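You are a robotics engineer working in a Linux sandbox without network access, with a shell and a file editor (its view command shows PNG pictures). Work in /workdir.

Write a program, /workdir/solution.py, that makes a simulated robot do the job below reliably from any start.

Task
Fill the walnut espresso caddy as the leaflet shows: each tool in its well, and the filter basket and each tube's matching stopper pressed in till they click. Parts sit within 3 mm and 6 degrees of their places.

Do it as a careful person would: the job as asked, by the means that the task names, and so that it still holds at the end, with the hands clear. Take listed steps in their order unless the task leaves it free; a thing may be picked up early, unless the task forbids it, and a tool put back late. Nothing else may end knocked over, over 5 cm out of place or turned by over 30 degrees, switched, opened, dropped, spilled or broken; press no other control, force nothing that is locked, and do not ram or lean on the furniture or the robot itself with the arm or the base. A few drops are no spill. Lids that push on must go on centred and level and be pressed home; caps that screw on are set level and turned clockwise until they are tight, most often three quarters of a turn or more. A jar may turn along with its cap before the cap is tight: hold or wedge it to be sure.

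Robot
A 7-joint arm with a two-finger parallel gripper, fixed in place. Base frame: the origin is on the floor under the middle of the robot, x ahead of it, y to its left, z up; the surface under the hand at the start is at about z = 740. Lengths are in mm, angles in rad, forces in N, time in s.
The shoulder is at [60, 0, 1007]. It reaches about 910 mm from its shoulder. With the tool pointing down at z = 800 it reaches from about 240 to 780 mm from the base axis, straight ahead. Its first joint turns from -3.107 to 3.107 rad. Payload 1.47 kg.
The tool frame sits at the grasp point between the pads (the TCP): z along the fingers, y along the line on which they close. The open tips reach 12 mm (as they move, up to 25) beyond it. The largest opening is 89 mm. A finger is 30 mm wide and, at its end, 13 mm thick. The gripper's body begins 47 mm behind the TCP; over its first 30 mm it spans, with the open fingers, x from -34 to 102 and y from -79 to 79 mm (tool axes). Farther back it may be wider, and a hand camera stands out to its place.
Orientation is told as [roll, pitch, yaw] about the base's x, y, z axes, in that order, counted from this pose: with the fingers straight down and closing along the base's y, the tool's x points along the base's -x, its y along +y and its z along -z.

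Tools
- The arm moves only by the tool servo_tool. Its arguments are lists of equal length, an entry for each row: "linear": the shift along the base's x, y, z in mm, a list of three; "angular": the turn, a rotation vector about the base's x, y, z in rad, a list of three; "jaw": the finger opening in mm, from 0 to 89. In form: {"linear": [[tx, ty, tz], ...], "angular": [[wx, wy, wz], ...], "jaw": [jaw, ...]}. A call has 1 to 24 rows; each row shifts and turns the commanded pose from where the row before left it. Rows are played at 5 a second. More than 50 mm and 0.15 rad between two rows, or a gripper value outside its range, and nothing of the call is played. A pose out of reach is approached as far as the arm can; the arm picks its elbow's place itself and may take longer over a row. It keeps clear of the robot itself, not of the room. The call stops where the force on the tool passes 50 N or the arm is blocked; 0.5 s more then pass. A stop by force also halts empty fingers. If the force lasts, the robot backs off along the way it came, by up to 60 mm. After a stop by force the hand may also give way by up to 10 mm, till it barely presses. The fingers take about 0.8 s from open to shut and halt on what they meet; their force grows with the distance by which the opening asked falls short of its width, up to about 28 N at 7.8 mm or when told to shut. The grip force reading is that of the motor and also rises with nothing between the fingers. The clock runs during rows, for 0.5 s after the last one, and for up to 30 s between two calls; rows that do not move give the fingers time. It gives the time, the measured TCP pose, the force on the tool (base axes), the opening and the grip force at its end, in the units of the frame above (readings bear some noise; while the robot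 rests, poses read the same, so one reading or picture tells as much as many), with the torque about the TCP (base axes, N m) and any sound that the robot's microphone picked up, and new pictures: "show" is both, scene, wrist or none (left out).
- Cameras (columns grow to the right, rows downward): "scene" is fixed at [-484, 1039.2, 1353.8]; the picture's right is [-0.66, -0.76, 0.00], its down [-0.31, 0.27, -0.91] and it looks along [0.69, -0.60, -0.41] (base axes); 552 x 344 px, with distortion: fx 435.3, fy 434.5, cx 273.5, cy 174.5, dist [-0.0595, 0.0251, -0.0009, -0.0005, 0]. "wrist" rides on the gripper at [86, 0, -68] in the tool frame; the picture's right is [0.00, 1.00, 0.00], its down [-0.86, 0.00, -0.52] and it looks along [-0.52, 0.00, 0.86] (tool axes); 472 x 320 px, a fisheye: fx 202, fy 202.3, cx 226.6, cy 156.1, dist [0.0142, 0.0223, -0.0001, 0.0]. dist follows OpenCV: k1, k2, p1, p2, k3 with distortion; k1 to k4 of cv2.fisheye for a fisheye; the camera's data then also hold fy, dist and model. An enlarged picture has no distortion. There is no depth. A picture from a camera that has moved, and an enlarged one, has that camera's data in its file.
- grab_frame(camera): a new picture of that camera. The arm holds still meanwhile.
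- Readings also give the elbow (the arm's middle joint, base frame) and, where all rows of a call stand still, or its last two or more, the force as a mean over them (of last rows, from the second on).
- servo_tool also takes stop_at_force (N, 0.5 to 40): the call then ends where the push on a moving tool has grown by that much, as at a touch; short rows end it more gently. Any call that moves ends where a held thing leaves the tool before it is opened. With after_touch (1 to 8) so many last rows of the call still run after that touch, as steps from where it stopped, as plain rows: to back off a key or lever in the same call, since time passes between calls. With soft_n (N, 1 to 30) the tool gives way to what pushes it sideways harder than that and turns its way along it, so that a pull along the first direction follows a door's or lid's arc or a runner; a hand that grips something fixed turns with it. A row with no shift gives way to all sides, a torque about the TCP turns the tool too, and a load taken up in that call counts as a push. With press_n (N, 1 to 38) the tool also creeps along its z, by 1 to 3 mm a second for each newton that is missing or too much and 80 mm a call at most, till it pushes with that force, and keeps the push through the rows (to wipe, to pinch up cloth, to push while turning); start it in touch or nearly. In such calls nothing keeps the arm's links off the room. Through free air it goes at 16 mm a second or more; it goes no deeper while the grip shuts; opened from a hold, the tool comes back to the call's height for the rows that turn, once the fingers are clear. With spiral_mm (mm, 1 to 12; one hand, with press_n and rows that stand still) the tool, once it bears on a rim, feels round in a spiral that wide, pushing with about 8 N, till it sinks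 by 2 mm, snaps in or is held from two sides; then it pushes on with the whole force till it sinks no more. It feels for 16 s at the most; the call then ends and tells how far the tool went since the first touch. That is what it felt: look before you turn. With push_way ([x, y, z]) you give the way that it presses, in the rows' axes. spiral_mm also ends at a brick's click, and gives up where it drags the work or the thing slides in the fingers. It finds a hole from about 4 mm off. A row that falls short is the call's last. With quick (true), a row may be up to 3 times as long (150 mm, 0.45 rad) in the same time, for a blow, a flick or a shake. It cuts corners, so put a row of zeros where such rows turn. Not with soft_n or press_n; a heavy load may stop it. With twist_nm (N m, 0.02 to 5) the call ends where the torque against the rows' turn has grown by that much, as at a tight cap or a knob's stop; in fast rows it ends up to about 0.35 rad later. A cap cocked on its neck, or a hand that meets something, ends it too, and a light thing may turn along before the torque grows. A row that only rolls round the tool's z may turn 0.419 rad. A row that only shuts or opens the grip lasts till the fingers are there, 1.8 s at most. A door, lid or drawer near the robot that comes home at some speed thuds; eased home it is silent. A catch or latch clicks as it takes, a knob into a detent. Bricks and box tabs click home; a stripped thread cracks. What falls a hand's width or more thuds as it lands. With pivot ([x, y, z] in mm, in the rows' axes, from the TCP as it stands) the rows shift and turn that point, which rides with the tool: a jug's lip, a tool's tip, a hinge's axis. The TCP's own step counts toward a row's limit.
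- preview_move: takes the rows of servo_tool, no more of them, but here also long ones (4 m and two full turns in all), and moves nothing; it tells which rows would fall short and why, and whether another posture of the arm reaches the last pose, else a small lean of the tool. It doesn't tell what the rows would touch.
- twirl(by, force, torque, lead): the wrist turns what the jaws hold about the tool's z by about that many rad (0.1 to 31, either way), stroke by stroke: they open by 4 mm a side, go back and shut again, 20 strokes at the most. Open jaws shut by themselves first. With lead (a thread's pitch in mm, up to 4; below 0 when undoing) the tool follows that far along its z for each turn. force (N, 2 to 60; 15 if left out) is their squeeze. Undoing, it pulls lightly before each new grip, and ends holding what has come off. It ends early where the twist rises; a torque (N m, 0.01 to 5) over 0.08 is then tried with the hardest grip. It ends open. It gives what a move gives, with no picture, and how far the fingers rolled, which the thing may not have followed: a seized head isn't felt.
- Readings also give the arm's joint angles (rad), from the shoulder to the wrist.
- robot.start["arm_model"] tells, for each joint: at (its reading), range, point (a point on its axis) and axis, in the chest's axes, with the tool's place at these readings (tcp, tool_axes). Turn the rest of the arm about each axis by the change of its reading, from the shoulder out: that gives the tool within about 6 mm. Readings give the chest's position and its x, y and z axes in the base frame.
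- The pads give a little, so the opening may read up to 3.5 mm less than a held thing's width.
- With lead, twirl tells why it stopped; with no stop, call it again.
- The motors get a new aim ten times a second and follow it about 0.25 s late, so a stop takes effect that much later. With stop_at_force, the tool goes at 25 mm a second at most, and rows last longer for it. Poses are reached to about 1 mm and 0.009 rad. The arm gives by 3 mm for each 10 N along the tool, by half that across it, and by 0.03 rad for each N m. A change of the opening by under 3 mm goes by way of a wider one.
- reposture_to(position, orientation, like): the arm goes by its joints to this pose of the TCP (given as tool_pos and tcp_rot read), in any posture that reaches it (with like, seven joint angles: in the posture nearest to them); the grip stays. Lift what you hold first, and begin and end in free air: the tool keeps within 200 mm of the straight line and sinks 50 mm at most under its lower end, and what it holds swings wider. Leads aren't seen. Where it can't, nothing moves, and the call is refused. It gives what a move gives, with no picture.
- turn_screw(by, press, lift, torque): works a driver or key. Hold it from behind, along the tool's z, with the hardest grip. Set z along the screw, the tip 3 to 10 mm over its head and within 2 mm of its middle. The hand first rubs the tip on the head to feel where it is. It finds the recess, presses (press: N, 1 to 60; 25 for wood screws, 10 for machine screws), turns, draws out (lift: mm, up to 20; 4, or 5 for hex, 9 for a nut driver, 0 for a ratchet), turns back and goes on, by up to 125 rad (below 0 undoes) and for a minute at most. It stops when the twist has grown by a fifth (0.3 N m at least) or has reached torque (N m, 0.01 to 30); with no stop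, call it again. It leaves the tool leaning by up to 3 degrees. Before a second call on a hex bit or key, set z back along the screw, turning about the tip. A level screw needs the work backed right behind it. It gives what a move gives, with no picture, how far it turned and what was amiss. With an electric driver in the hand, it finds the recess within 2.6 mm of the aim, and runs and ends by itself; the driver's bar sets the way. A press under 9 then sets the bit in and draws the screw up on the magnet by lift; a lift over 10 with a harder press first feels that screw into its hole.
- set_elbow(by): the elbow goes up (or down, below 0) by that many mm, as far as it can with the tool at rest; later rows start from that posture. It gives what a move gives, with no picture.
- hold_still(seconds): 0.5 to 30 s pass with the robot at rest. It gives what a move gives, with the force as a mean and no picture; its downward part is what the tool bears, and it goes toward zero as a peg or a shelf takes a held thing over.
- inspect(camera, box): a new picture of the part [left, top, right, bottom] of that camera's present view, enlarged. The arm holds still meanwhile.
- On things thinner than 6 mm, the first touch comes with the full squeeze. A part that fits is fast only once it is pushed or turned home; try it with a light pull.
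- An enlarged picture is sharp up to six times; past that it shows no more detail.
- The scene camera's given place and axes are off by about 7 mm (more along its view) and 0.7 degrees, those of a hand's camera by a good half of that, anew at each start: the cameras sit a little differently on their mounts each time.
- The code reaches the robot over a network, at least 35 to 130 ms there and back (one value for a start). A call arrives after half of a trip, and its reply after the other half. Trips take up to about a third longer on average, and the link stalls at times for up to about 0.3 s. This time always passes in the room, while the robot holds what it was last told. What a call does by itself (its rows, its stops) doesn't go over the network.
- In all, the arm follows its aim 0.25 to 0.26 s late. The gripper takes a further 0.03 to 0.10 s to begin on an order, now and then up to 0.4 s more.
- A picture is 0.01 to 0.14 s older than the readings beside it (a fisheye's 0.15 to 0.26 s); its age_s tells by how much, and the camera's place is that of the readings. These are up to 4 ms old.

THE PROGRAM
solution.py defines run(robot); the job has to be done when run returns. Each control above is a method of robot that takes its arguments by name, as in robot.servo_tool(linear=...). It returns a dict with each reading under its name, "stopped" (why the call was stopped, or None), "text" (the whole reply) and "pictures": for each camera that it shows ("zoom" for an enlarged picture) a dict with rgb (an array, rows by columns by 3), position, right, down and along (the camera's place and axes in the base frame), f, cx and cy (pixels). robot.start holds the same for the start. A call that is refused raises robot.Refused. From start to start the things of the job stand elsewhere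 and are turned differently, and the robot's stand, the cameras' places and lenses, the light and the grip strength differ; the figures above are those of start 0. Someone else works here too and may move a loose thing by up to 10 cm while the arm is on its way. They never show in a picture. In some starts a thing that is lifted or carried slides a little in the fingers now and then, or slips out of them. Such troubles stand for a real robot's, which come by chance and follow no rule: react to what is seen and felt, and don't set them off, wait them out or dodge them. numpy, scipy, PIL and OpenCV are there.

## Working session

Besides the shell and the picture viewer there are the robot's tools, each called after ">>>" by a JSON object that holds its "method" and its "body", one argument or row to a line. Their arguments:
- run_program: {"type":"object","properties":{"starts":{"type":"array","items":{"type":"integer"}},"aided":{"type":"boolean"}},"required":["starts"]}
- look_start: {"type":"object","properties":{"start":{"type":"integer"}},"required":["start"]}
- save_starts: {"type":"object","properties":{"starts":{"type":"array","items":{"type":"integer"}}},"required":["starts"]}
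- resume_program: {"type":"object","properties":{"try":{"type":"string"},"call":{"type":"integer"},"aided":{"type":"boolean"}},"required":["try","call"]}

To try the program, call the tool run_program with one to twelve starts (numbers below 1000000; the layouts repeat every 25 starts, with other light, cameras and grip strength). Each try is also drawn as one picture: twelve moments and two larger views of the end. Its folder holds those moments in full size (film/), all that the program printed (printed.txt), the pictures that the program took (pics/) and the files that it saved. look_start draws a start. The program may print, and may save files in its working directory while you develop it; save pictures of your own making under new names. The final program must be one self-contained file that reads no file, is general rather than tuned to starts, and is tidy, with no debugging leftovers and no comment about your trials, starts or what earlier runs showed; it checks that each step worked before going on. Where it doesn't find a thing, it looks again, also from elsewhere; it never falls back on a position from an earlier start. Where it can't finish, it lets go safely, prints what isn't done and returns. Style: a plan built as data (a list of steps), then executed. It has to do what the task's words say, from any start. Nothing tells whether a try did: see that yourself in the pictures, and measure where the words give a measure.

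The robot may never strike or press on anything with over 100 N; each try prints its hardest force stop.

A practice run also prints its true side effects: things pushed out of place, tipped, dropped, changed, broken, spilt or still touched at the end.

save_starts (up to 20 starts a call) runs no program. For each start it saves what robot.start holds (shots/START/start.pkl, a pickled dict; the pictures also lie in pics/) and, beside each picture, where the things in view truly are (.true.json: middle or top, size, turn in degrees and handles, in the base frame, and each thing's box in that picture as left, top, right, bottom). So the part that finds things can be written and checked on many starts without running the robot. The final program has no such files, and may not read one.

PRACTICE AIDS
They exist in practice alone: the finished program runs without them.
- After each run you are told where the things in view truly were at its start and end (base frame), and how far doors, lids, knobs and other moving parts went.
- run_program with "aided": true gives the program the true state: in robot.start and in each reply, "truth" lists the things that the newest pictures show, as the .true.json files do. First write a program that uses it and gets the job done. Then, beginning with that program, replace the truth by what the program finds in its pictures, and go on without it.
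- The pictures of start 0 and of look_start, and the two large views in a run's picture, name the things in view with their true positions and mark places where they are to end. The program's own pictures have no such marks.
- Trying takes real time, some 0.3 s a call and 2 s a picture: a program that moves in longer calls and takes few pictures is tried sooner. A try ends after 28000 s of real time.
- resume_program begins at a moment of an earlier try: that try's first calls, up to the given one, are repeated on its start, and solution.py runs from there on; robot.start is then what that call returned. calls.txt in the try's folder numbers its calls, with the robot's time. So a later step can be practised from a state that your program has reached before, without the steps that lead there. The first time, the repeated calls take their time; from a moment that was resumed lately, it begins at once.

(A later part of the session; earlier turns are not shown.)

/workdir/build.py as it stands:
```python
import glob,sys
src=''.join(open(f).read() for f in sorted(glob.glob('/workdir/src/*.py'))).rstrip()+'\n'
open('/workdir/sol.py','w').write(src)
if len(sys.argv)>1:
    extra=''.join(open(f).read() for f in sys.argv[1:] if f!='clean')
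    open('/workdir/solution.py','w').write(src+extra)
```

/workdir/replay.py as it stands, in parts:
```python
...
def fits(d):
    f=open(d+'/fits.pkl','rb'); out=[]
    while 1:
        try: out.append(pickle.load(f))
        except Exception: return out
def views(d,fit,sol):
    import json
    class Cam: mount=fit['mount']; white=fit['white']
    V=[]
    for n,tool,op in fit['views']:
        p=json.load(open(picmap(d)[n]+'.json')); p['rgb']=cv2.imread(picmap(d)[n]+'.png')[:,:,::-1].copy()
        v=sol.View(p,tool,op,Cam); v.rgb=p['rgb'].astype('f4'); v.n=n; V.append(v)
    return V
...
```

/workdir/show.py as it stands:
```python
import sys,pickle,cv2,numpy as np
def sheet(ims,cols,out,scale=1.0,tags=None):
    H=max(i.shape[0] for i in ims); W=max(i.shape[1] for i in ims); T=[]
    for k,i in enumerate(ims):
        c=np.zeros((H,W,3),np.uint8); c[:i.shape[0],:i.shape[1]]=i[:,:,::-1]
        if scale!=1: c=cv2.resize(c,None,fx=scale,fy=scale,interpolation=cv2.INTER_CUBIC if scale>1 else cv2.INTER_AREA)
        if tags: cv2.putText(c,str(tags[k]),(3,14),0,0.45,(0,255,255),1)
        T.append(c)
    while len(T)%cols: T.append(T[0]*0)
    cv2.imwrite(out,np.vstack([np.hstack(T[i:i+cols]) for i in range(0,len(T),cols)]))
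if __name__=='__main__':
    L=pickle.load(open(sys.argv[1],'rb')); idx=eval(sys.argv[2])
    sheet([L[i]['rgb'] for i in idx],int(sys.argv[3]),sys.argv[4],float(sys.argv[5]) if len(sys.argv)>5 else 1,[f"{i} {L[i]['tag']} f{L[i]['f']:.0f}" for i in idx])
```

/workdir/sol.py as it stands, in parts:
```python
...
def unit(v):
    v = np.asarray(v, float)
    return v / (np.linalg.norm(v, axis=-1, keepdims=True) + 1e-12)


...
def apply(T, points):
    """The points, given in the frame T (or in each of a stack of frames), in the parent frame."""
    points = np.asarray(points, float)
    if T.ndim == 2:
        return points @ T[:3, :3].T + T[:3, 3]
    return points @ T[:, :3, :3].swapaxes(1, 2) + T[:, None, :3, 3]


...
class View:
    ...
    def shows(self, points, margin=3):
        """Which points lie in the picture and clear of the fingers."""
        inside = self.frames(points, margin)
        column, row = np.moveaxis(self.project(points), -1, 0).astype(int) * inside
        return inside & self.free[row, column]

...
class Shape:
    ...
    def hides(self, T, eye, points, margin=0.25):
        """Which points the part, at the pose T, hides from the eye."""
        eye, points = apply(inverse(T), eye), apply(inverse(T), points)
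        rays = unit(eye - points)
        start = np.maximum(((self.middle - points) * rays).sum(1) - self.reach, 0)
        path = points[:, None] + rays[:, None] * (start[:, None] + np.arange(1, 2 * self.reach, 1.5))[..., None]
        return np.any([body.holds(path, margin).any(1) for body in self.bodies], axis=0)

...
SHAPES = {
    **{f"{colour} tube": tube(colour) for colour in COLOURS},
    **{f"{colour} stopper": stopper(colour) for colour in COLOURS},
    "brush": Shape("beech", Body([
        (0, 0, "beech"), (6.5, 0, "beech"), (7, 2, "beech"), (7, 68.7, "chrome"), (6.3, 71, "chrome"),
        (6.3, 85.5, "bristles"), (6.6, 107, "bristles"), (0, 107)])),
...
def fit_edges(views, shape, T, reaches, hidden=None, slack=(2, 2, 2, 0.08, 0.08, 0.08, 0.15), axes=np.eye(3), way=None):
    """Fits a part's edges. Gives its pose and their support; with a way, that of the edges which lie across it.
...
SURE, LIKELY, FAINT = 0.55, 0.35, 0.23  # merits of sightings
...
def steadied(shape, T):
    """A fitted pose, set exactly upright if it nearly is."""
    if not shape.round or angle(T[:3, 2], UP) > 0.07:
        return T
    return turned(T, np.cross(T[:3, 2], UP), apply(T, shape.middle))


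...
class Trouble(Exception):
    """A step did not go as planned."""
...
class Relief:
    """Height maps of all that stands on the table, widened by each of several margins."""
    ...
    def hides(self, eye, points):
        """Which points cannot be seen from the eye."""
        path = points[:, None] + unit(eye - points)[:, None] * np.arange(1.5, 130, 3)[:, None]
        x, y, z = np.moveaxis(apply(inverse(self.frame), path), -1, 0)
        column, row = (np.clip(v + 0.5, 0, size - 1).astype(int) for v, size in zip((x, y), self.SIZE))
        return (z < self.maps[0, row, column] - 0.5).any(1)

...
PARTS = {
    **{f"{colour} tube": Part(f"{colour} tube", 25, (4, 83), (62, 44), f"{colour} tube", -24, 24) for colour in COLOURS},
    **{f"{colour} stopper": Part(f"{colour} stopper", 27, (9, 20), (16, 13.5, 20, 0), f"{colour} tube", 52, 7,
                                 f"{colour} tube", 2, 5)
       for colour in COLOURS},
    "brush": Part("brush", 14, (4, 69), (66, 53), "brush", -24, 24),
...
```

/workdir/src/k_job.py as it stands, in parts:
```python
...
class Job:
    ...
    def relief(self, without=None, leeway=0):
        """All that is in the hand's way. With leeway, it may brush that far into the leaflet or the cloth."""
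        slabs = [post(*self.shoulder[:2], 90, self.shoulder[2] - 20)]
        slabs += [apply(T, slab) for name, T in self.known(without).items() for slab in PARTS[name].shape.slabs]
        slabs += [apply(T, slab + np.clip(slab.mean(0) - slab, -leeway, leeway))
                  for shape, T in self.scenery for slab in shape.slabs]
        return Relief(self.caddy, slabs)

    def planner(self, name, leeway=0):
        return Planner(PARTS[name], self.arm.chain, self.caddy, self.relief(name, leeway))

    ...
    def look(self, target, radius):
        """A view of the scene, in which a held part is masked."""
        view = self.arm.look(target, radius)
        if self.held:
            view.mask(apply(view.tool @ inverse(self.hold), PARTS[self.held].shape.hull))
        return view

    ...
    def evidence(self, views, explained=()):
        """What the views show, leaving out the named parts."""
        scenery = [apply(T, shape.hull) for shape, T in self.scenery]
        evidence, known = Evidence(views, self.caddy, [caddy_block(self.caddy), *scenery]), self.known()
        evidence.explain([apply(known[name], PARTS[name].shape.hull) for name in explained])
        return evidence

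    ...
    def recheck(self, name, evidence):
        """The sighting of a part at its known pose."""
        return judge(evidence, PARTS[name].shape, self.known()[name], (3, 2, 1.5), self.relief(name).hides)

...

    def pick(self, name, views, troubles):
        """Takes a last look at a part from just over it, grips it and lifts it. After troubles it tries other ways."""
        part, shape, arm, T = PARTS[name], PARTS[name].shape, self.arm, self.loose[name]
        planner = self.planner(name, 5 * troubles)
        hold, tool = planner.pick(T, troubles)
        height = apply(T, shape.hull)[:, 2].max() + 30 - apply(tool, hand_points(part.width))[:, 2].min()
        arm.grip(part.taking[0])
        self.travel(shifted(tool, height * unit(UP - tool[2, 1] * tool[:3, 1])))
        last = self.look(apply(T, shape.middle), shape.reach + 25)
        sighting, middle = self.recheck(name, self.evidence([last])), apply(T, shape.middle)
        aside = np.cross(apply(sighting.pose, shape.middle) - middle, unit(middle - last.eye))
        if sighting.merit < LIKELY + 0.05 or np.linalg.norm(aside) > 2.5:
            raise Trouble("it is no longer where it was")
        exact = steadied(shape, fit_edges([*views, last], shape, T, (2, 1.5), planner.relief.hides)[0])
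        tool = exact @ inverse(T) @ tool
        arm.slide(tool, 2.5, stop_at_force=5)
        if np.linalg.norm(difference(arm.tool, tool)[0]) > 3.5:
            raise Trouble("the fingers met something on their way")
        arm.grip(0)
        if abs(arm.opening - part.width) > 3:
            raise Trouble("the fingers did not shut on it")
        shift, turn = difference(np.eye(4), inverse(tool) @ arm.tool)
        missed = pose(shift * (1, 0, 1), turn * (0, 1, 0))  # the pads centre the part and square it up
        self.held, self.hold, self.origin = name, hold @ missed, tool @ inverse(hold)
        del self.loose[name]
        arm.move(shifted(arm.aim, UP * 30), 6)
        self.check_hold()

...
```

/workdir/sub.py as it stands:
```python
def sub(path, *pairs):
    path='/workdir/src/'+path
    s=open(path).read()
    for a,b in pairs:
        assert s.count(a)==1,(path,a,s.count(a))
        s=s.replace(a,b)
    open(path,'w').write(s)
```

```bash
cd /workdir && python3 m1.py "[(289,[252,266,873]),(290,[592,595,600])]" 3; grep -A14 "^ 804.*not to be seen" runs/018_start290/trace.txt | cut -c1-150
```

```text
 804 1343 1843 TROUBLE it is not to be seen
 804 1343 1843 TROUBLE it is not in its seat
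 816 1367 1872    caddy 4 [0.1 0.1 0. ] yaw 0.06 sup 0.61 z 780.9
 816 1367 1873   recheck brush 4 c-0.11 e0.56 [-0.   0.1  1.8] t0.5
 816 1367 1873   recheck cup 4 c-0.02 e0.48 [-0.3  0.3  0.1] t1.0
 816 1367 1873   recheck inner glass 4 c-0.05 e0.52 [-0.6  0.1  1.1] t0.6
 816 1367 1873   recheck leveller 4 c0.15 e0.55 [-0.6 -0.4  1.2] t1.8
 816 1367 1873   recheck outer glass 4 c0.27 e0.58 [-0.6 -0.1  0.7] t0.4
 816 1367 1874   recheck portafilter 4 c0.08 e0.58 [-0.4  0.4  0.5] t0.7
 816 1367 1874   recheck red stopper 4 c0.65 e0.69 [0.2 0.  1.1] t1.1
 816 1367 1874   recheck red tube 4 c-0.48 e0.43 [0.1 0.  0.5] t0.3
 816 1367 1874   recheck tamper 4 c0.13 e0.67 [0.2 0.5 1.9] t0.1
 816 1367 1875   recheck teal stopper 4 c0.45 e0.59 [0.1 0.1 1.3] t0.6
 816 1367 1875   recheck teal tube 4 c-0.42 e0.44 [0.2 0.6 1.2] t0.5
 816 1367 1875   recheck yellow stopper 4 c0.35 e0.66 [ 0.2 -1.   1.5] t1.1
```

View /workdir/v/a.png

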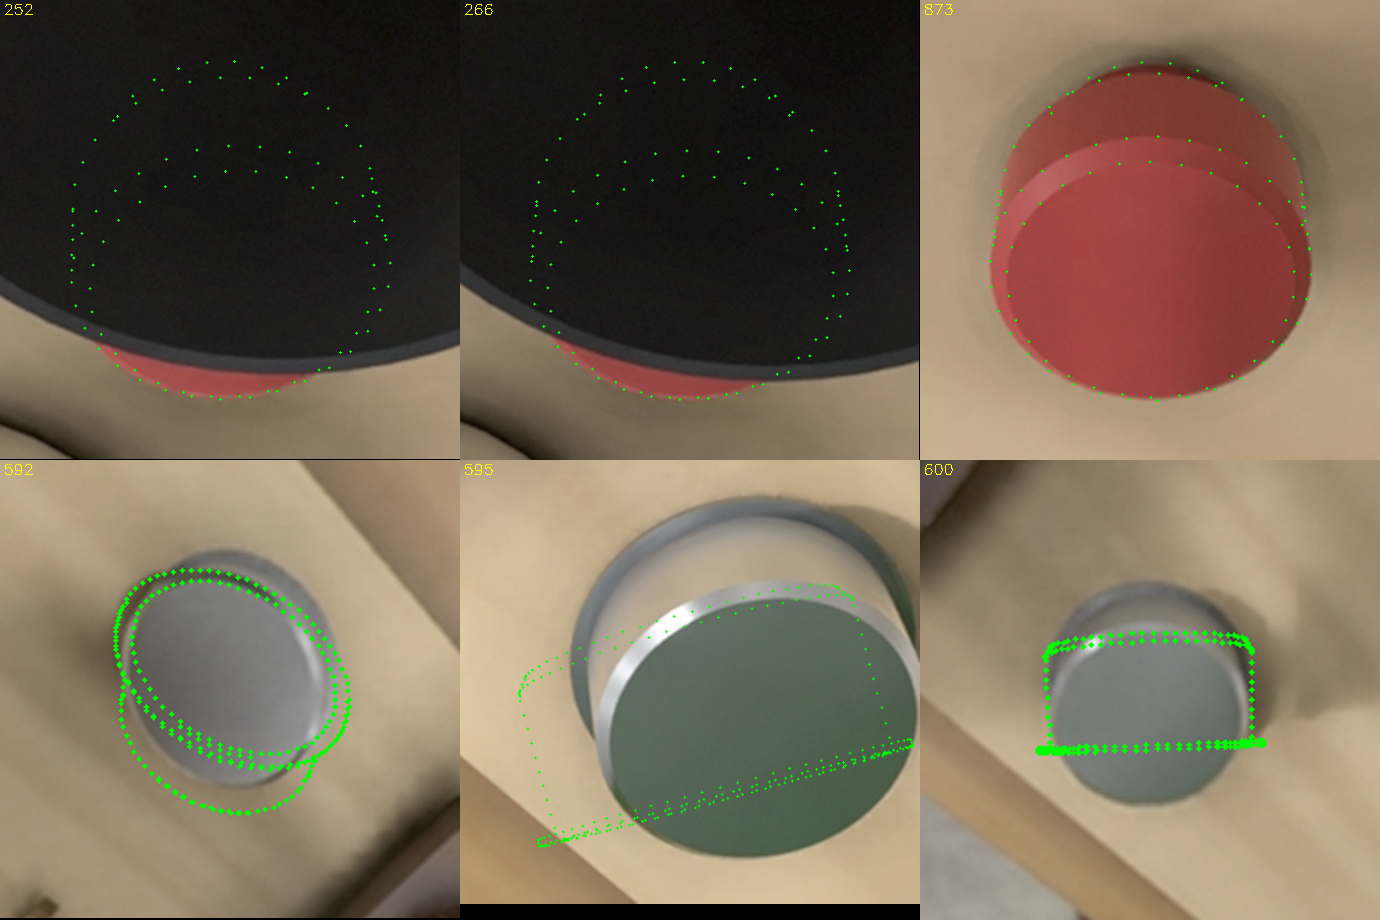

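```bash
cd /workdir && python3 - <<'E'
from sub import sub
sub('k_job.py',('''        last = self.look(apply(T, shape.middle), shape.reach + 25)
        sighting, middle = self.recheck(name, self.evidence([last])), apply(T, shape.middle)
        aside = np.cross(apply(sighting.pose, shape.middle) - middle, unit(middle - last.eye))
        if sighting.merit < LIKELY + 0.05 or np.linalg.norm(aside) > 2.5:
            raise Trouble("it is no longer where it was")
        exact = steadied(shape, fit_edges([*views, last], shape, T, (2, 1.5), planner.relief.hides)[0])
''','''        views = views + self.last_look(name, planner.relief)
        exact = steadied(shape, fit_edges(views, shape, T, (2, 1.5), planner.relief.hides)[0])
'''),
('''    def pick(self, name, views, troubles):
        """Takes a last look at a part from just over it, grips it and lifts it. After troubles it tries other ways."""
''','''    def last_look(self, name, relief):
        """Checks from just over a part that it has not moved. Gives the view in a list, unless the part is hidden."""
        shape, T = PARTS[name].shape, self.loose[name]
        middle = apply(T, shape.middle)
        view, points = self.look(middle, shape.reach + 25), apply(T, shape.points)
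        if np.mean(view.shows(points) & ~relief.hides(view.eye, points)) < 0.4:
            return []
        sighting = self.recheck(name, self.evidence([view]))
        aside = np.cross(apply(sighting.pose, shape.middle) - middle, unit(middle - view.eye))
        if sighting.merit < LIKELY or np.linalg.norm(aside) > 2.5:
            raise Trouble("it is no longer where it was")
        return [view]

    def pick(self, name, views, troubles):
        """Grips a part and lifts it. After troubles it tries other ways."""
'''))
E
python3 build.py dev.py; cat > q7.py <<'E'
from q5 import *
for d in sorted(glob.glob('runs/01[78]_start*'))[8:]:
    out=[]
    for f in fits(d):
        if f['kind']=='recheck' and len(f['views'])==1:
            v=views(d,f,sol)[0]; cad,T=f['extra']; P=apply(T,SHAPES[f['name']].points); R=Relief(cad,[])
            out.append((round(np.mean(v.shows(P)&~R.hides(v.eye,P)),2),f['name'].split()[-1]))
    print(d[5:],sorted(out)[:5])
E
python3 q7.py
```

```text
017_start283 [(np.float64(0.8), 'brush'), (np.float64(0.94), 'portafilter'), (np.float64(1.0), 'basket'), (np.float64(1.0), 'cup'), (np.float64(1.0), 'glass')]
017_start284 [(np.float64(0.8), 'brush'), (np.float64(0.97), 'portafilter'), (np.float64(0.99), 'tube'), (np.float64(1.0), 'basket'), (np.float64(1.0), 'cup')]
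017_start285 [(np.float64(0.8), 'brush'), (np.float64(0.99), 'portafilter'), (np.float64(1.0), 'basket'), (np.float64(1.0), 'cup'), (np.float64(1.0), 'cup')]
017_start286 [(np.float64(0.8), 'brush'), (np.float64(0.82), 'portafilter'), (np.float64(1.0), 'basket'), (np.float64(1.0), 'cup'), (np.float64(1.0), 'glass')]
018_start287 [(np.float64(0.8), 'brush'), (np.float64(0.92), 'stopper'), (np.float64(0.99), 'portafilter'), (np.float64(1.0), 'basket'), (np.float64(1.0), 'cup')]
018_start289 [(np.float64(0.8), 'brush'), (np.float64(0.99), 'portafilter'), (np.float64(1.0), 'basket'), (np.float64(1.0), 'brush'), (np.float64(1.0), 'cup')]
018_start290 [(np.float64(0.8), 'brush'), (np.float64(1.0), 'basket'), (np.float64(1.0), 'cup'), (np.float64(1.0), 'glass'), (np.float64(1.0), 'glass')]
018_start292 [(np.float64(0.8), 'brush'), (np.float64(1.0), 'basket'), (np.float64(1.0), 'brush'), (np.float64(1.0), 'cup'), (np.float64(1.0), 'cup')]
018_start294 [(np.float64(0.8), 'brush'), (np.float64(1.0), 'basket'), (np.float64(1.0), 'cup'), (np.float64(1.0), 'cup'), (np.float64(1.0), 'glass')]
018_start296 [(np.float64(0.8), 'brush'), (np.float64(0.98), 'tube'), (np.float64(0.99), 'tube'), (np.float64(1.0), 'basket'), (np.float64(1.0), 'cup')]
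018_start298 [(np.float64(0.8), 'brush'), (np.float64(0.99), 'portafilter'), (np.float64(0.99), 'portafilter'), (np.float64(1.0), 'basket'), (np.float64(1.0), 'cup')]
018_start299 [(np.float64(0.8), 'brush'), (np.float64(0.92), 'portafilter'), (np.float64(1.0), 'basket'), (np.float64(1.0), 'basket'), (np.float64(1.0), 'cup')]
```

```bash
cd /workdir && python3 - <<'E'
from sub import sub
sub('k_job.py',('points)) < 0.4:','points)) < 0.5:'))
E
python3 build.py dev.py
```

```text
(no output)
```

>>> {"method": "run_program", "body": {
  "starts": [312,313,314,315,316,317,318,319,320,321,322,323]
}}

```text
start 312: the program ran to its end; ended at 1178 s after 646 calls; force stops 0; side effects: none; picture: runs/019_start312/film.png
truly, at the start (base frame, mm): yellow bean tube middle [381.0, 559.0, 794.0], turned -39.0 degrees; red bean tube middle [428.0, 456.0, 794.0], turned 65.0 degrees; teal bean tube middle [590.0, 144.0, 794.0], turned 53.0 degrees; basket brush middle [589.0, 384.0, 806.0], turned -45.0 degrees; black dosing cup middle [319.0, 531.0, 781.0], turned 40.0 degrees; shot glass middle [559.0, 335.0, 780.0], turned -133.0 degrees; shot glass middle [539.0, 590.0, 761.0], turned 137.0 degrees; coffee tamper middle [225.0, 443.0, 789.0], turned 147.0 degrees; copper coffee leveller middle [223.0, 658.0, 764.0], turned -24.0 degrees; portafilter middle [743.0, 185.0, 766.0], turned 106.0 degrees; yellow tube stopper middle [622.0, 445.0, 752.0], turned -19.0 degrees; red tube stopper middle [181.0, 479.0, 762.0], turned 38.0 degrees; teal tube stopper middle [307.0, 749.0, 750.0], turned -26.0 degrees; filter basket middle [630.0, 40.0, 765.0], turned 92.0 degrees; walnut espresso caddy middle [432.0, 305.0, 774.0], turned -45.0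 degrees; espresso caddy board middle [476.0, 349.0, 756.0], turned -45.0 degrees
truly, at the end (base frame, mm): yellow bean tube middle [425.0, 376.0, 800.0], turned -103.0 degrees; red bean tube middle [368.0, 432.0, 800.0], turned -38.0 degrees; teal bean tube middle [397.0, 404.0, 800.0], turned -123.0 degrees; basket brush middle [448.0, 345.0, 812.0], turned 9.0 degrees; black dosing cup middle [480.0, 313.0, 791.0], turned 47.0 degrees; shot glass middle [555.0, 238.0, 794.0], turned 141.0 degrees; shot glass middle [521.0, 273.0, 794.0], turned 53.0 degrees; coffee tamper middle [319.0, 368.0, 807.0], turned -180.0 degrees; copper coffee leveller middle [368.0, 320.0, 787.0], turned -41.0 degrees; portafilter middle [453.0, 235.0, 789.0], turned -45.0 degrees; yellow tube stopper middle [425.0, 376.0, 845.0], turned 59.0 degrees; red tube stopper middle [368.0, 432.0, 845.0], turned 37.0 degrees; teal tube stopper middle [397.0, 404.0, 845.0], turned 32.0 degrees; filter basket middle [491.0, 197.0, 792.0], turned 68.0 degrees; walnut espresso caddy middle [432.0, 305.0, 774.0], turned -45.0 degrees; espresso caddy board middle [476.0, 349.0, 756.0], turned -45.0 degrees
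The caddy is filled.

start 313: the program ran to its end; ended at 980 s after 565 calls; force stops 0; side effects: none; picture: runs/019_start313/film.png
truly, at the start (base frame, mm): yellow bean tube middle [489.0, -101.0, 794.0], turned 23.0 degrees; red bean tube middle [518.0, 30.0, 794.0], turned -107.0 degrees; teal bean tube middle [462.0, 98.0, 794.0], turned -60.0 degrees; basket brush middle [538.0, -295.0, 806.0], turned -90.0 degrees; black dosing cup middle [284.0, -7.0, 781.0], turned 42.0 degrees; shot glass middle [592.0, -221.0, 780.0], turned 64.0 degrees; shot glass middle [552.0, -530.0, 780.0], turned 85.0 degrees; coffee tamper middle [433.0, -10.0, 789.0], turned -90.0 degrees; copper coffee leveller middle [357.0, 101.0, 769.0], turned -49.0 degrees; portafilter middle [413.0, -578.0, 766.0], turned -81.0 degrees; yellow tube stopper middle [357.0, -14.0, 762.0], turned -131.0 degrees; red tube stopper middle [520.0, 169.0, 750.0], turned 13.0 degrees; teal tube stopper middle [590.0, 60.0, 762.0], turned 88.0 degrees; filter basket middle [286.0, -538.0, 765.0], turned -144.0 degrees; walnut espresso caddy middle [371.0, -240.0, 774.0], turned -90.0 degrees; espresso caddy board middle [433.0, -240.0, 756.0], turned -90.0 degrees
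truly, at the end (base frame, mm): yellow bean tube middle [417.0, -185.0, 800.0], turned 65.0 degrees; red bean tube middle [416.0, -105.0, 800.0], turned -20.0 degrees; teal bean tube middle [416.0, -145.0, 800.0], turned 80.0 degrees; basket brush middle [412.0, -223.0, 812.0], turned -139.0 degrees; black dosing cup middle [411.0, -269.0, 791.0], turned -13.0 degrees; shot glass middle [411.0, -373.0, 794.0], turned 4.0 degrees; shot glass middle [412.0, -325.0, 794.0], turned 44.0 degrees; coffee tamper middle [337.0, -116.0, 807.0], turned -110.0 degrees; copper coffee leveller middle [336.0, -185.0, 787.0], turned -159.0 degrees; portafilter middle [337.0, -304.0, 789.0], turned -90.0 degrees; yellow tube stopper middle [417.0, -185.0, 845.0], turned 153.0 degrees; red tube stopper middle [416.0, -105.0, 845.0], turned -134.0 degrees; teal tube stopper middle [416.0, -145.0, 845.0], turned 91.0 degrees; filter basket middle [336.0, -357.0, 792.0], turned 125.0 degrees; walnut espresso caddy middle [371.0, -240.0, 774.0], turned -90.0 degrees; espresso caddy board middle [433.0, -240.0, 756.0], turned -90.0 degrees
The caddy is filled.

start 314: the program ran to its end; ended at 1467 s after 794 calls; force stops 0; side effects: none; picture: runs/019_start314/film.png
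truly, at the start (base frame, mm): yellow bean tube middle [615.0, -256.0, 782.0], turned 116.0 degrees; red bean tube middle [590.0, -26.0, 794.0], turned -22.0 degrees; teal bean tube middle [650.0, -182.0, 753.0], turned 91.0 degrees; basket brush middle [538.0, -195.0, 806.0], turned -90.0 degrees; black dosing cup middle [470.0, 192.0, 781.0], turned 52.0 degrees; shot glass middle [276.0, 237.0, 780.0], turned 91.0 degrees; shot glass middle [366.0, -479.0, 780.0], turned 115.0 degrees; coffee tamper middle [578.0, 51.0, 789.0], turned 177.0 degrees; copper coffee leveller middle [361.0, 212.0, 769.0], turned -157.0 degrees; portafilter middle [512.0, -467.0, 766.0], turned -4.0 degrees; yellow tube stopper middle [586.0, 156.0, 762.0], turned -60.0 degrees; red tube stopper middle [389.0, 283.0, 750.0], turned 110.0 degrees; teal tube stopper middle [532.0, 277.0, 750.0], turned -103.0 degrees; filter basket middle [306.0, -356.0, 765.0], turned 34.0 degrees; walnut espresso caddy middle [371.0, -140.0, 774.0], turned -90.0 degrees; espresso caddy board middle [433.0, -140.0, 756.0], turned -90.0 degrees
truly, at the end (base frame, mm): yellow bean tube middle [417.0, -85.0, 800.0], turned -127.0 degrees; red bean tube middle [417.0, -5.0, 800.0], turned -65.0 degrees; teal bean tube middle [416.0, -45.0, 800.0], turned 2.0 degrees; basket brush middle [411.0, -124.0, 812.0], turned -8.0 degrees; black dosing cup middle [411.0, -169.0, 791.0], turned 22.0 degrees; shot glass middle [411.0, -275.0, 794.0], turned -112.0 degrees; shot glass middle [410.0, -225.0, 794.0], turned 166.0 degrees; coffee tamper middle [337.0, -16.0, 807.0], turned 150.0 degrees; copper coffee leveller middle [336.0, -85.0, 787.0], turned 157.0 degrees; portafilter middle [337.0, -205.0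, 789.0], turned -90.0 degrees; yellow tube stopper middle [417.0, -85.0, 845.0], turned 145.0 degrees; red tube stopper middle [417.0, -5.0, 845.0], turned -9.0 degrees; teal tube stopper middle [416.0, -45.0, 845.0], turned -105.0 degrees; filter basket middle [336.0, -258.0, 792.0], turned -40.0 degrees; walnut espresso caddy middle [371.0, -140.0, 774.0], turned -90.0 degrees; espresso caddy board middle [433.0, -140.0, 756.0], turned -90.0 degrees
red stopper: the held thing left the tool; the commanded pose is now the measured one
cup: the held thing left the tool; the commanded pose is now the measured one
cup: it is no longer where it was
The caddy is filled.

start 315: the program ran to its end; ended at 1102 s after 619 calls; force stops 0; side effects: none; picture: runs/019_start315/film.png
truly, at the start (base frame, mm): yellow bean tube middle [488.0, 376.0, 794.0], turned -79.0 degrees; red bean tube middle [387.0, 291.0, 794.0], turned -94.0 degrees; teal bean tube middle [721.0, 180.0, 794.0], turned 19.0 degrees; basket brush middle [660.0, 172.0, 806.0], turned -45.0 degrees; black dosing cup middle [239.0, 250.0, 781.0], turned 136.0 degrees; shot glass middle [455.0, 442.0, 780.0], turned 84.0 degrees; shot glass middle [831.0, 38.0, 780.0], turned 174.0 degrees; coffee tamper middle [369.0, 536.0, 782.0], turned -31.0 degrees; copper coffee leveller middle [182.0, 351.0, 763.0], turned -25.0 degrees; portafilter middle [768.0, -152.0, 766.0], turned -104.0 degrees; yellow tube stopper middle [434.0, 325.0, 762.0], turned -131.0 degrees; red tube stopper middle [371.0, 424.0, 762.0], turned -13.0 degrees; teal tube stopper middle [649.0, 250.0, 762.0], turned 101.0 degrees; filter basket middle [606.0, -105.0, 765.0], turned -134.0 degrees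; walnut espresso caddy middle [503.0, 93.0, 774.0], turned -45.0 degrees; espresso caddy board middle [547.0, 137.0, 756.0], turned -45.0 degrees
truly, at the end (base frame, mm): yellow bean tube middle [496.0, 164.0, 800.0], turned -109.0 degrees; red bean tube middle [439.0, 221.0, 800.0], turned -167.0 degrees; teal bean tube middle [467.0, 192.0, 800.0], turned 12.0 degrees; basket brush middle [520.0, 133.0, 812.0], turned 150.0 degrees; black dosing cup middle [551.0, 101.0, 791.0], turned 18.0 degrees; shot glass middle [625.0, 26.0, 794.0], turned 74.0 degrees; shot glass middle [591.0, 60.0, 794.0], turned -80.0 degrees; coffee tamper middle [390.0, 155.0, 807.0], turned -107.0 degrees; copper coffee leveller middle [439.0, 107.0, 787.0], turned 109.0 degrees; portafilter middle [524.0, 23.0, 789.0], turned -45.0 degrees; yellow tube stopper middle [496.0, 164.0, 845.0], turned 89.0 degrees; red tube stopper middle [439.0, 221.0, 845.0], turned 178.0 degrees; teal tube stopper middle [467.0, 192.0, 845.0], turned 20.0 degrees; filter basket middle [561.0, -15.0, 792.0], turned -29.0 degrees; walnut espresso caddy middle [503.0, 93.0, 774.0], turned -45.0 degrees; espresso caddy board middle [547.0, 137.0, 756.0], turned -45.0 degrees
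teal stopper: it slipped out of the fingers
The caddy is filled.

start 316: the program ran to its end; ended at 1566 s after 852 calls; force stops 0; side effects: none; picture: runs/019_start316/film.png
truly, at the start (base frame, mm): yellow bean tube middle [745.0, 270.0, 782.0], turned 78.0 degrees; red bean tube middle [343.0, 469.0, 794.0], turned 111.0 degrees; teal bean tube middle [673.0, 364.0, 765.0], turned -20.0 degrees; basket brush middle [695.0, 207.0, 806.0], turned -45.0 degrees; black dosing cup middle [395.0, 517.0, 781.0], turned -152.0 degrees; shot glass middle [244.0, 406.0, 773.0], turned 4.0 degrees; shot glass middle [738.0, 118.0, 780.0], turned 51.0 degrees; coffee tamper middle [154.0, 376.0, 761.0], turned 54.0 degrees; copper coffee leveller middle [263.0, 284.0, 769.0], turned 129.0 degrees; portafilter middle [871.0, -39.0, 766.0], turned -77.0 degrees; yellow tube stopper middle [387.0, 316.0, 762.0], turned 159.0 degrees; red tube stopper middle [565.0, 412.0, 762.0], turned 0.0 degrees; teal tube stopper middle [499.0, 376.0, 762.0], turned 70.0 degrees; filter basket middle [670.0, -156.0, 762.0], turned -173.0 degrees; walnut espresso caddy middle [538.0, 128.0, 774.0], turned -45.0 degrees; espresso caddy board middle [582.0, 172.0, 756.0], turned -45.0 degrees
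truly, at the end (base frame, mm): yellow bean tube middle [532.0, 199.0, 800.0], turned -169.0 degrees; red bean tube middle [475.0, 256.0, 800.0], turned 108.0 degrees; teal bean tube middle [502.0, 227.0, 800.0], turned -158.0 degrees; basket brush middle [555.0, 169.0, 812.0], turned 166.0 degrees; black dosing cup middle [587.0, 136.0, 791.0], turned 43.0 degrees; shot glass middle [627.0, 96.0, 794.0], turned 64.0 degrees; shot glass middle [661.0, 61.0, 794.0], turned -65.0 degrees; coffee tamper middle [425.0, 191.0, 807.0], turned -159.0 degrees; copper coffee leveller middle [474.0, 143.0, 787.0], turned 27.0 degrees; portafilter middle [941.0, -18.0, 768.0], turned -59.0 degrees; yellow tube stopper middle [532.0, 199.0, 845.0], turned 109.0 degrees; red tube stopper middle [475.0, 256.0, 845.0], turned -150.0 degrees; teal tube stopper middle [502.0, 227.0, 845.0], turned -102.0 degrees; filter basket middle [669.0, -156.0, 762.0], turned -173.0 degrees; walnut espresso caddy middle [538.0, 128.0, 774.0], turned -45.0 degrees; espresso caddy board middle [582.0, 172.0, 756.0], turned -45.0 degrees
inner glass: it slipped out of the fingers
portafilter: the held thing left the tool; the commanded pose is now the measured one
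portafilter: the hand cannot get at it
portafilter: the hand cannot get at it
portafilter: the hand cannot get at it
portafilter: the hand cannot get at it
portafilter: the hand cannot get at it
portafilter: the hand cannot get at it
portafilter: the hand cannot get at it
seat portafilter: it could not be seated
seat basket: the portafilter is not in place
press basket: it is not in its seat
portafilter: the hand cannot get at it
portafilter: the hand cannot get at it
portafilter: the hand cannot get at it
portafilter: the hand cannot get at it
portafilter: the hand cannot get at it
portafilter: the hand cannot get at it
portafilter: the hand cannot get at it
portafilter: the hand cannot get at it
seat portafilter: it could not be seated
seat basket: the portafilter is not in place
press basket: it is not in its seat
Not done: seat portafilter, seat basket, press basket.

start 317: the program ran to its end; ended at 1202 s after 634 calls; force stops 0; side effects: none; picture: runs/019_start317/film.png
truly, at the start (base frame, mm): yellow bean tube middle [499.0, 431.0, 782.0], turned 165.0 degrees; red bean tube middle [460.0, 285.0, 794.0], turned -81.0 degrees; teal bean tube middle [579.0, 22.0, 794.0], turned 28.0 degrees; basket brush middle [589.0, 243.0, 806.0], turned -45.0 degrees; black dosing cup middle [251.0, 418.0, 781.0], turned 57.0 degrees; shot glass middle [127.0, 434.0, 773.0], turned 92.0 degrees; shot glass middle [725.0, 149.0, 780.0], turned 140.0 degrees; coffee tamper middle [392.0, 607.0, 760.0], turned 172.0 degrees; copper coffee leveller middle [173.0, 313.0, 769.0], turned -161.0 degrees; portafilter middle [634.0, -103.0, 766.0], turned -168.0 degrees; yellow tube stopper middle [349.0, 393.0, 762.0], turned -82.0 degrees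; red tube stopper middle [303.0, 483.0, 762.0], turned -89.0 degrees; teal tube stopper middle [251.0, 507.0, 762.0], turned 137.0 degrees; filter basket middle [621.0, 191.0, 765.0], turned 27.0 degrees
truly, at the end (base frame, mm): yellow bean tube middle [425.0, 235.0, 800.0], turned -177.0 degrees; red bean tube middle [368.0, 291.0, 800.0], turned -66.0 degrees; teal bean tube middle [396.0, 262.0, 800.0], turned -3.0 degrees; basket brush middle [449.0, 204.0, 812.0], turned -11.0 degrees; black dosing cup middle [481.0, 172.0, 791.0], turned 120.0 degrees; shot glass middle [520.0, 132.0, 794.0], turned -91.0 degrees; shot glass middle [555.0, 98.0, 794.0], turned -172.0 degrees; coffee tamper middle [321.0, 226.0, 807.0], turned -77.0 degrees; copper coffee leveller middle [368.0, 179.0, 787.0], turned 32.0 degrees; portafilter middle [453.0, 94.0, 789.0], turned -45.0 degrees; yellow tube stopper middle [425.0, 235.0, 845.0], turned -169.0 degrees; red tube stopper middle [368.0, 291.0, 845.0], turned -116.0 degrees; teal tube stopper middle [396.0, 262.0, 845.0], turned 18.0 degrees; filter basket middle [491.0, 56.0, 792.0], turned -7.0 degrees; walnut espresso caddy middle [432.0, 164.0, 774.0], turned -45.0 degrees; espresso caddy board middle [476.0, 207.0, 756.0], turned -45.0 degrees
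The caddy is filled.

start 318: the program ran to its end; ended at 1177 s after 656 calls; force stops 0; side effects: none; picture: runs/019_start318/film.png
truly, at the start (base frame, mm): yellow bean tube middle [223.0, 542.0, 782.0], turned -92.0 degrees; red bean tube middle [256.0, 419.0, 794.0], turned -102.0 degrees; teal bean tube middle [752.0, 169.0, 794.0], turned 84.0 degrees; basket brush middle [624.0, 278.0, 806.0], turned -45.0 degrees; black dosing cup middle [295.0, 614.0, 769.0], turned -173.0 degrees; shot glass middle [250.0, 247.0, 774.0], turned -49.0 degrees; shot glass middle [552.0, 497.0, 765.0], turned 128.0 degrees; coffee tamper middle [576.0, 388.0, 789.0], turned 177.0 degrees; copper coffee leveller middle [190.0, 395.0, 769.0], turned 137.0 degrees; portafilter middle [721.0, -31.0, 766.0], turned -71.0 degrees; yellow tube stopper middle [445.0, 496.0, 762.0], turned 102.0 degrees; red tube stopper middle [428.0, 426.0, 762.0], turned -13.0 degrees; teal tube stopper middle [392.0, 569.0, 762.0], turned 172.0 degrees; filter basket middle [664.0, 230.0, 765.0], turned -88.0 degrees; walnut espresso caddy middle [468.0, 199.0, 774.0], turned -45.0 degrees; espresso caddy board middle [511.0, 243.0, 756.0], turned -45.0 degrees
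truly, at the end (base frame, mm): yellow bean tube middle [461.0, 269.0, 800.0], turned -108.0 degrees; red bean tube middle [404.0, 326.0, 800.0], turned -115.0 degrees; teal bean tube middle [432.0, 298.0, 800.0], turned -155.0 degrees; basket brush middle [483.0, 240.0, 812.0], turned 158.0 degrees; black dosing cup middle [516.0, 207.0, 791.0], turned -140.0 degrees; shot glass middle [591.0, 133.0, 794.0], turned -139.0 degrees; shot glass middle [556.0, 168.0, 794.0], turned -66.0 degrees; coffee tamper middle [355.0, 262.0, 807.0], turned -136.0 degrees; copper coffee leveller middle [403.0, 213.0, 787.0], turned -19.0 degrees; portafilter middle [488.0, 128.0, 789.0], turned -45.0 degrees; yellow tube stopper middle [461.0, 269.0, 845.0], turned -90.0 degrees; red tube stopper middle [404.0, 326.0, 845.0], turned -41.0 degrees; teal tube stopper middle [432.0, 298.0, 845.0], turned -11.0 degrees; filter basket middle [526.0, 91.0, 792.0], turned -172.0 degrees; walnut espresso caddy middle [468.0, 199.0, 774.0], turned -45.0 degrees; espresso caddy board middle [511.0, 243.0, 756.0], turned -45.0 degrees
cup: it is no longer where it was
The caddy is filled.

start 319: the program ran to its end; ended at 1214 s after 658 calls; force stops 0; side effects: none; picture: runs/019_start319/film.png
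truly, at the start (base frame, mm): yellow bean tube middle [533.0, 358.0, 794.0], turned 15.0 degrees; red bean tube middle [683.0, 435.0, 752.0], turned -45.0 degrees; teal bean tube middle [749.0, 185.0, 794.0], turned 28.0 degrees; basket brush middle [624.0, 349.0, 806.0], turned -45.0 degrees; black dosing cup middle [268.0, 590.0, 781.0], turned 95.0 degrees; shot glass middle [257.0, 405.0, 780.0], turned -152.0 degrees; shot glass middle [711.0, 315.0, 780.0], turned 67.0 degrees; coffee tamper middle [335.0, 515.0, 789.0], turned 91.0 degrees; copper coffee leveller middle [146.0, 524.0, 763.0], turned 20.0 degrees; portafilter middle [695.0, 7.0, 766.0], turned 72.0 degrees; yellow tube stopper middle [479.0, 560.0, 762.0], turned -140.0 degrees; red tube stopper middle [361.0, 656.0, 762.0], turned -121.0 degrees; teal tube stopper middle [542.0, 499.0, 762.0], turned -164.0 degrees; filter basket middle [578.0, 64.0, 765.0], turned 28.0 degrees; walnut espresso caddy middle [468.0, 270.0, 774.0], turned -45.0 degrees; espresso caddy board middle [511.0, 313.0, 756.0], turned -45.0 degrees
truly, at the end (base frame, mm): yellow bean tube middle [460.0, 340.0, 800.0], turned 75.0 degrees; red bean tube middle [404.0, 396.0, 800.0], turned -127.0 degrees; teal bean tube middle [432.0, 369.0, 800.0], turned 149.0 degrees; basket brush middle [484.0, 310.0, 812.0], turned -163.0 degrees; black dosing cup middle [516.0, 277.0, 791.0], turned 73.0 degrees; shot glass middle [591.0, 204.0, 794.0], turned -145.0 degrees; shot glass middle [556.0, 238.0, 794.0], turned -7.0 degrees; coffee tamper middle [356.0, 332.0, 807.0], turned 6.0 degrees; copper coffee leveller middle [403.0, 285.0, 787.0], turned -28.0 degrees; portafilter middle [489.0, 199.0, 789.0], turned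 -46.0 degrees; yellow tube stopper middle [460.0, 340.0, 845.0], turned 120.0 degrees; red tube stopper middle [404.0, 396.0, 845.0], turned -51.0 degrees; teal tube stopper middle [432.0, 369.0, 845.0], turned 151.0 degrees; filter basket middle [526.0, 161.0, 792.0], turned 170.0 degrees; walnut espresso caddy middle [468.0, 270.0, 774.0], turned -45.0 degrees; espresso caddy board middle [511.0, 313.0, 756.0], turned -45.0 degrees
cup: it is no longer where it was
The caddy is filled.

start 320: the program ran to its end; ended at 1377 s after 703 calls; force stops 0; side effects: none; picture: runs/019_start320/film.png
truly, at the start (base frame, mm): yellow bean tube middle [367.0, 685.0, 752.0], turned -47.0 degrees; red bean tube middle [273.0, 458.0, 794.0], turned 4.0 degrees; teal bean tube middle [671.0, 111.0, 794.0], turned -152.0 degrees; basket brush middle [554.0, 349.0, 806.0], turned -45.0 degrees; black dosing cup middle [162.0, 604.0, 775.0], turned -35.0 degrees; shot glass middle [160.0, 373.0, 780.0], turned 151.0 degrees; shot glass middle [667.0, 272.0, 780.0], turned 66.0 degrees; coffee tamper middle [503.0, 536.0, 760.0], turned 107.0 degrees; copper coffee leveller middle [94.0, 535.0, 764.0], turned 172.0 degrees; portafilter middle [523.0, -1.0, 763.0], turned -31.0 degrees; yellow tube stopper middle [156.0, 476.0, 762.0], turned 32.0 degrees; red tube stopper middle [380.0, 566.0, 762.0], turned -46.0 degrees; teal tube stopper middle [334.0, 483.0, 762.0], turned -87.0 degrees; filter basket middle [702.0, 200.0, 765.0], turned 122.0 degrees; walnut espresso caddy middle [397.0, 270.0, 774.0], turned -45.0 degrees; espresso caddy board middle [440.0, 313.0, 756.0], turned -45.0 degrees
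truly, at the end (base frame, mm): yellow bean tube middle [390.0, 340.0, 800.0], turned 34.0 degrees; red bean tube middle [333.0, 396.0, 800.0], turned -5.0 degrees; teal bean tube middle [361.0, 368.0, 800.0], turned 90.0 degrees; basket brush middle [413.0, 310.0, 812.0], turned 171.0 degrees; black dosing cup middle [446.0, 277.0, 791.0], turned 128.0 degrees; shot glass middle [520.0, 203.0, 794.0], turned 155.0 degrees; shot glass middle [485.0, 238.0, 794.0], turned -68.0 degrees; coffee tamper middle [284.0, 333.0, 807.0], turned 18.0 degrees; copper coffee leveller middle [332.0, 285.0, 787.0], turned 129.0 degrees; portafilter middle [418.0, 200.0, 789.0], turned -46.0 degrees; yellow tube stopper middle [390.0, 340.0, 845.0], turned 17.0 degrees; red tube stopper middle [333.0, 396.0, 845.0], turned -60.0 degrees; teal tube stopper middle [361.0, 368.0, 845.0], turned 158.0 degrees; filter basket middle [455.0, 162.0, 792.0], turned 101.0 degrees; walnut espresso caddy middle [397.0, 270.0, 774.0], turned -45.0 degrees; espresso caddy board middle [440.0, 313.0, 756.0], turned -45.0 degrees
leveller: it slipped out of the fingers
The caddy is filled.

start 321: the program ran to its end; ended at 1190 s after 629 calls; force stops 0; side effects: none; picture: runs/019_start321/film.png
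truly, at the start (base frame, mm): yellow bean tube middle [436.0, 436.0, 794.0], turned 146.0 degrees; red bean tube middle [641.0, 268.0, 794.0], turned 128.0 degrees; teal bean tube middle [325.0, 508.0, 794.0], turned -131.0 degrees; basket brush middle [554.0, 349.0, 806.0], turned -45.0 degrees; black dosing cup middle [185.0, 529.0, 781.0], turned 138.0 degrees; shot glass middle [472.0, 598.0, 761.0], turned 140.0 degrees; shot glass middle [643.0, 373.0, 768.0], turned -171.0 degrees; coffee tamper middle [174.0, 416.0, 789.0], turned 21.0 degrees; copper coffee leveller middle [102.0, 554.0, 757.0], turned -57.0 degrees; portafilter middle [701.0, 114.0, 766.0], turned 170.0 degrees; yellow tube stopper middle [187.0, 311.0, 750.0], turned 34.0 degrees; red tube stopper middle [260.0, 413.0, 762.0], turned -151.0 degrees; teal tube stopper middle [480.0, 366.0, 762.0], turned 164.0 degrees; filter basket middle [575.0, 52.0, 765.0], turned -75.0 degrees; walnut espresso caddy middle [397.0, 270.0, 774.0], turned -45.0 degrees; espresso caddy board middle [440.0, 313.0, 756.0], turned -45.0 degrees
truly, at the end (base frame, mm): yellow bean tube middle [390.0, 341.0, 800.0], turned 85.0 degrees; red bean tube middle [333.0, 397.0, 800.0], turned -37.0 degrees; teal bean tube middle [361.0, 368.0, 800.0], turned 65.0 degrees; basket brush middle [413.0, 309.0, 812.0], turned -15.0 degrees; black dosing cup middle [446.0, 278.0, 791.0], turned 101.0 degrees; shot glass middle [520.0, 203.0, 794.0], turned -94.0 degrees; shot glass middle [485.0, 238.0, 794.0], turned 85.0 degrees; coffee tamper middle [284.0, 333.0, 807.0], turned 53.0 degrees; copper coffee leveller middle [332.0, 285.0, 787.0], turned -95.0 degrees; portafilter middle [418.0, 200.0, 789.0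], turned -46.0 degrees; yellow tube stopper middle [390.0, 341.0, 845.0], turned -53.0 degrees; red tube stopper middle [333.0, 397.0, 845.0], turned 35.0 degrees; teal tube stopper middle [361.0, 368.0, 845.0], turned 78.0 degrees; filter basket middle [455.0, 161.0, 792.0], turned 67.0 degrees; walnut espresso caddy middle [397.0, 270.0, 774.0], turned -45.0 degrees; espresso caddy board middle [440.0, 313.0, 756.0], turned -45.0 degrees
The caddy is filled.

start 322: the program ran to its end; ended at 1145 s after 631 calls; force stops 0; side effects: none; picture: runs/019_start322/film.png
truly, at the start (base frame, mm): yellow bean tube middle [372.0, 351.0, 794.0], turned 172.0 degrees; red bean tube middle [489.0, 258.0, 794.0], turned 116.0 degrees; teal bean tube middle [641.0, 255.0, 794.0], turned 42.0 degrees; basket brush middle [624.0, 207.0, 806.0], turned -45.0 degrees; black dosing cup middle [313.0, 543.0, 775.0], turned 28.0 degrees; shot glass middle [272.0, 453.0, 780.0], turned 89.0 degrees; shot glass middle [650.0, 128.0, 780.0], turned 58.0 degrees; coffee tamper middle [101.0, 402.0, 760.0], turned -91.0 degrees; copper coffee leveller middle [396.0, 440.0, 769.0], turned -5.0 degrees; portafilter middle [786.0, -13.0, 766.0], turned -100.0 degrees; yellow tube stopper middle [515.0, 390.0, 762.0], turned 12.0 degrees; red tube stopper middle [322.0, 327.0, 762.0], turned -47.0 degrees; teal tube stopper middle [194.0, 247.0, 752.0], turned -36.0 degrees; filter basket middle [629.0, -146.0, 765.0], turned 90.0 degrees; espresso caddy leaflet middle [650.0, 535.0, 873.0], turned -35.0 degrees; walnut espresso caddy middle [468.0, 128.0, 774.0], turned -45.0 degrees
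truly, at the end (base frame, mm): yellow bean tube middle [460.0, 199.0, 800.0], turned 97.0 degrees; red bean tube middle [404.0, 255.0, 800.0], turned -123.0 degrees; teal bean tube middle [433.0, 227.0, 800.0], turned 95.0 degrees; basket brush middle [484.0, 169.0, 812.0], turned 166.0 degrees; black dosing cup middle [516.0, 136.0, 791.0], turned 12.0 degrees; shot glass middle [590.0, 62.0, 794.0], turned -23.0 degrees; shot glass middle [556.0, 96.0, 794.0], turned -44.0 degrees; coffee tamper middle [355.0, 192.0, 807.0], turned -109.0 degrees; copper coffee leveller middle [403.0, 142.0, 787.0], turned -140.0 degrees; portafilter middle [489.0, 58.0, 789.0], turned -46.0 degrees; yellow tube stopper middle [460.0, 199.0, 845.0], turned -108.0 degrees; red tube stopper middle [404.0, 255.0, 845.0], turned -87.0 degrees; teal tube stopper middle [433.0, 227.0, 845.0], turned -165.0 degrees; filter basket middle [526.0, 20.0, 792.0], turned -116.0 degrees; walnut espresso caddy middle [468.0, 128.0, 774.0], turned -45.0 degrees; espresso caddy board middle [511.0, 172.0, 756.0], turned -45.0 degrees
The caddy is filled.

start 323: the program ran to its end; ended at 1987 s after 1004 calls; force stops 0; side effects: none; picture: runs/019_start323/film.png
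truly, at the start (base frame, mm): yellow bean tube middle [351.0, 593.0, 782.0], turned 5.0 degrees; red bean tube middle [504.0, 335.0, 794.0], turned 103.0 degrees; teal bean tube middle [700.0, 164.0, 794.0], turned 82.0 degrees; basket brush middle [660.0, 243.0, 806.0], turned -45.0 degrees; black dosing cup middle [546.0, 455.0, 777.0], turned -129.0 degrees; shot glass middle [181.0, 316.0, 774.0], turned -149.0 degrees; shot glass middle [844.0, 38.0, 780.0], turned -36.0 degrees; coffee tamper middle [291.0, 265.0, 789.0], turned -124.0 degrees; copper coffee leveller middle [346.0, 330.0, 769.0], turned -110.0 degrees; portafilter middle [753.0, 15.0, 769.0], turned -45.0 degrees; yellow tube stopper middle [224.0, 470.0, 750.0], turned -77.0 degrees; red tube stopper middle [402.0, 427.0, 762.0], turned -15.0 degrees; teal tube stopper middle [250.0, 346.0, 762.0], turned 169.0 degrees; filter basket middle [661.0, -18.0, 765.0], turned -26.0 degrees; walnut espresso caddy middle [503.0, 164.0, 774.0], turned -45.0 degrees; espresso caddy board middle [547.0, 207.0, 756.0], turned -45.0 degrees
truly, at the end (base frame, mm): yellow bean tube middle [496.0, 234.0, 800.0], turned 33.0 degrees; red bean tube middle [439.0, 291.0, 800.0], turned 146.0 degrees; teal bean tube middle [468.0, 262.0, 800.0], turned 40.0 degrees; basket brush middle [518.0, 204.0, 812.0], turned -100.0 degrees; black dosing cup middle [551.0, 172.0, 791.0], turned 175.0 degrees; shot glass middle [591.0, 131.0, 794.0], turned 107.0 degrees; shot glass middle [625.0, 97.0, 794.0], turned -91.0 degrees; coffee tamper middle [391.0, 227.0, 807.0], turned 176.0 degrees; copper coffee leveller middle [439.0, 179.0, 787.0], turned 3.0 degrees; portafilter middle [529.0, 92.0, 794.0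], turned -43.0 degrees; yellow tube stopper middle [496.0, 234.0, 845.0], turned 100.0 degrees; red tube stopper middle [439.0, 291.0, 845.0], turned -166.0 degrees; teal tube stopper middle [468.0, 262.0, 845.0], turned -24.0 degrees; filter basket middle [661.0, -18.0, 765.0], turned -26.0 degrees; walnut espresso caddy middle [503.0, 164.0, 774.0], turned -45.0 degrees; espresso caddy board middle [547.0, 207.0, 756.0], turned -45.0 degrees
outer glass: it is no longer where it was
seat portafilter: it is not to be seen
seat basket: the portafilter is not in place
press basket: it is not in its seat
seat portafilter: it is not to be seen
seat basket: the portafilter is not in place
press basket: it is not in its seat
Not done: seat portafilter, seat basket, press basket.
```

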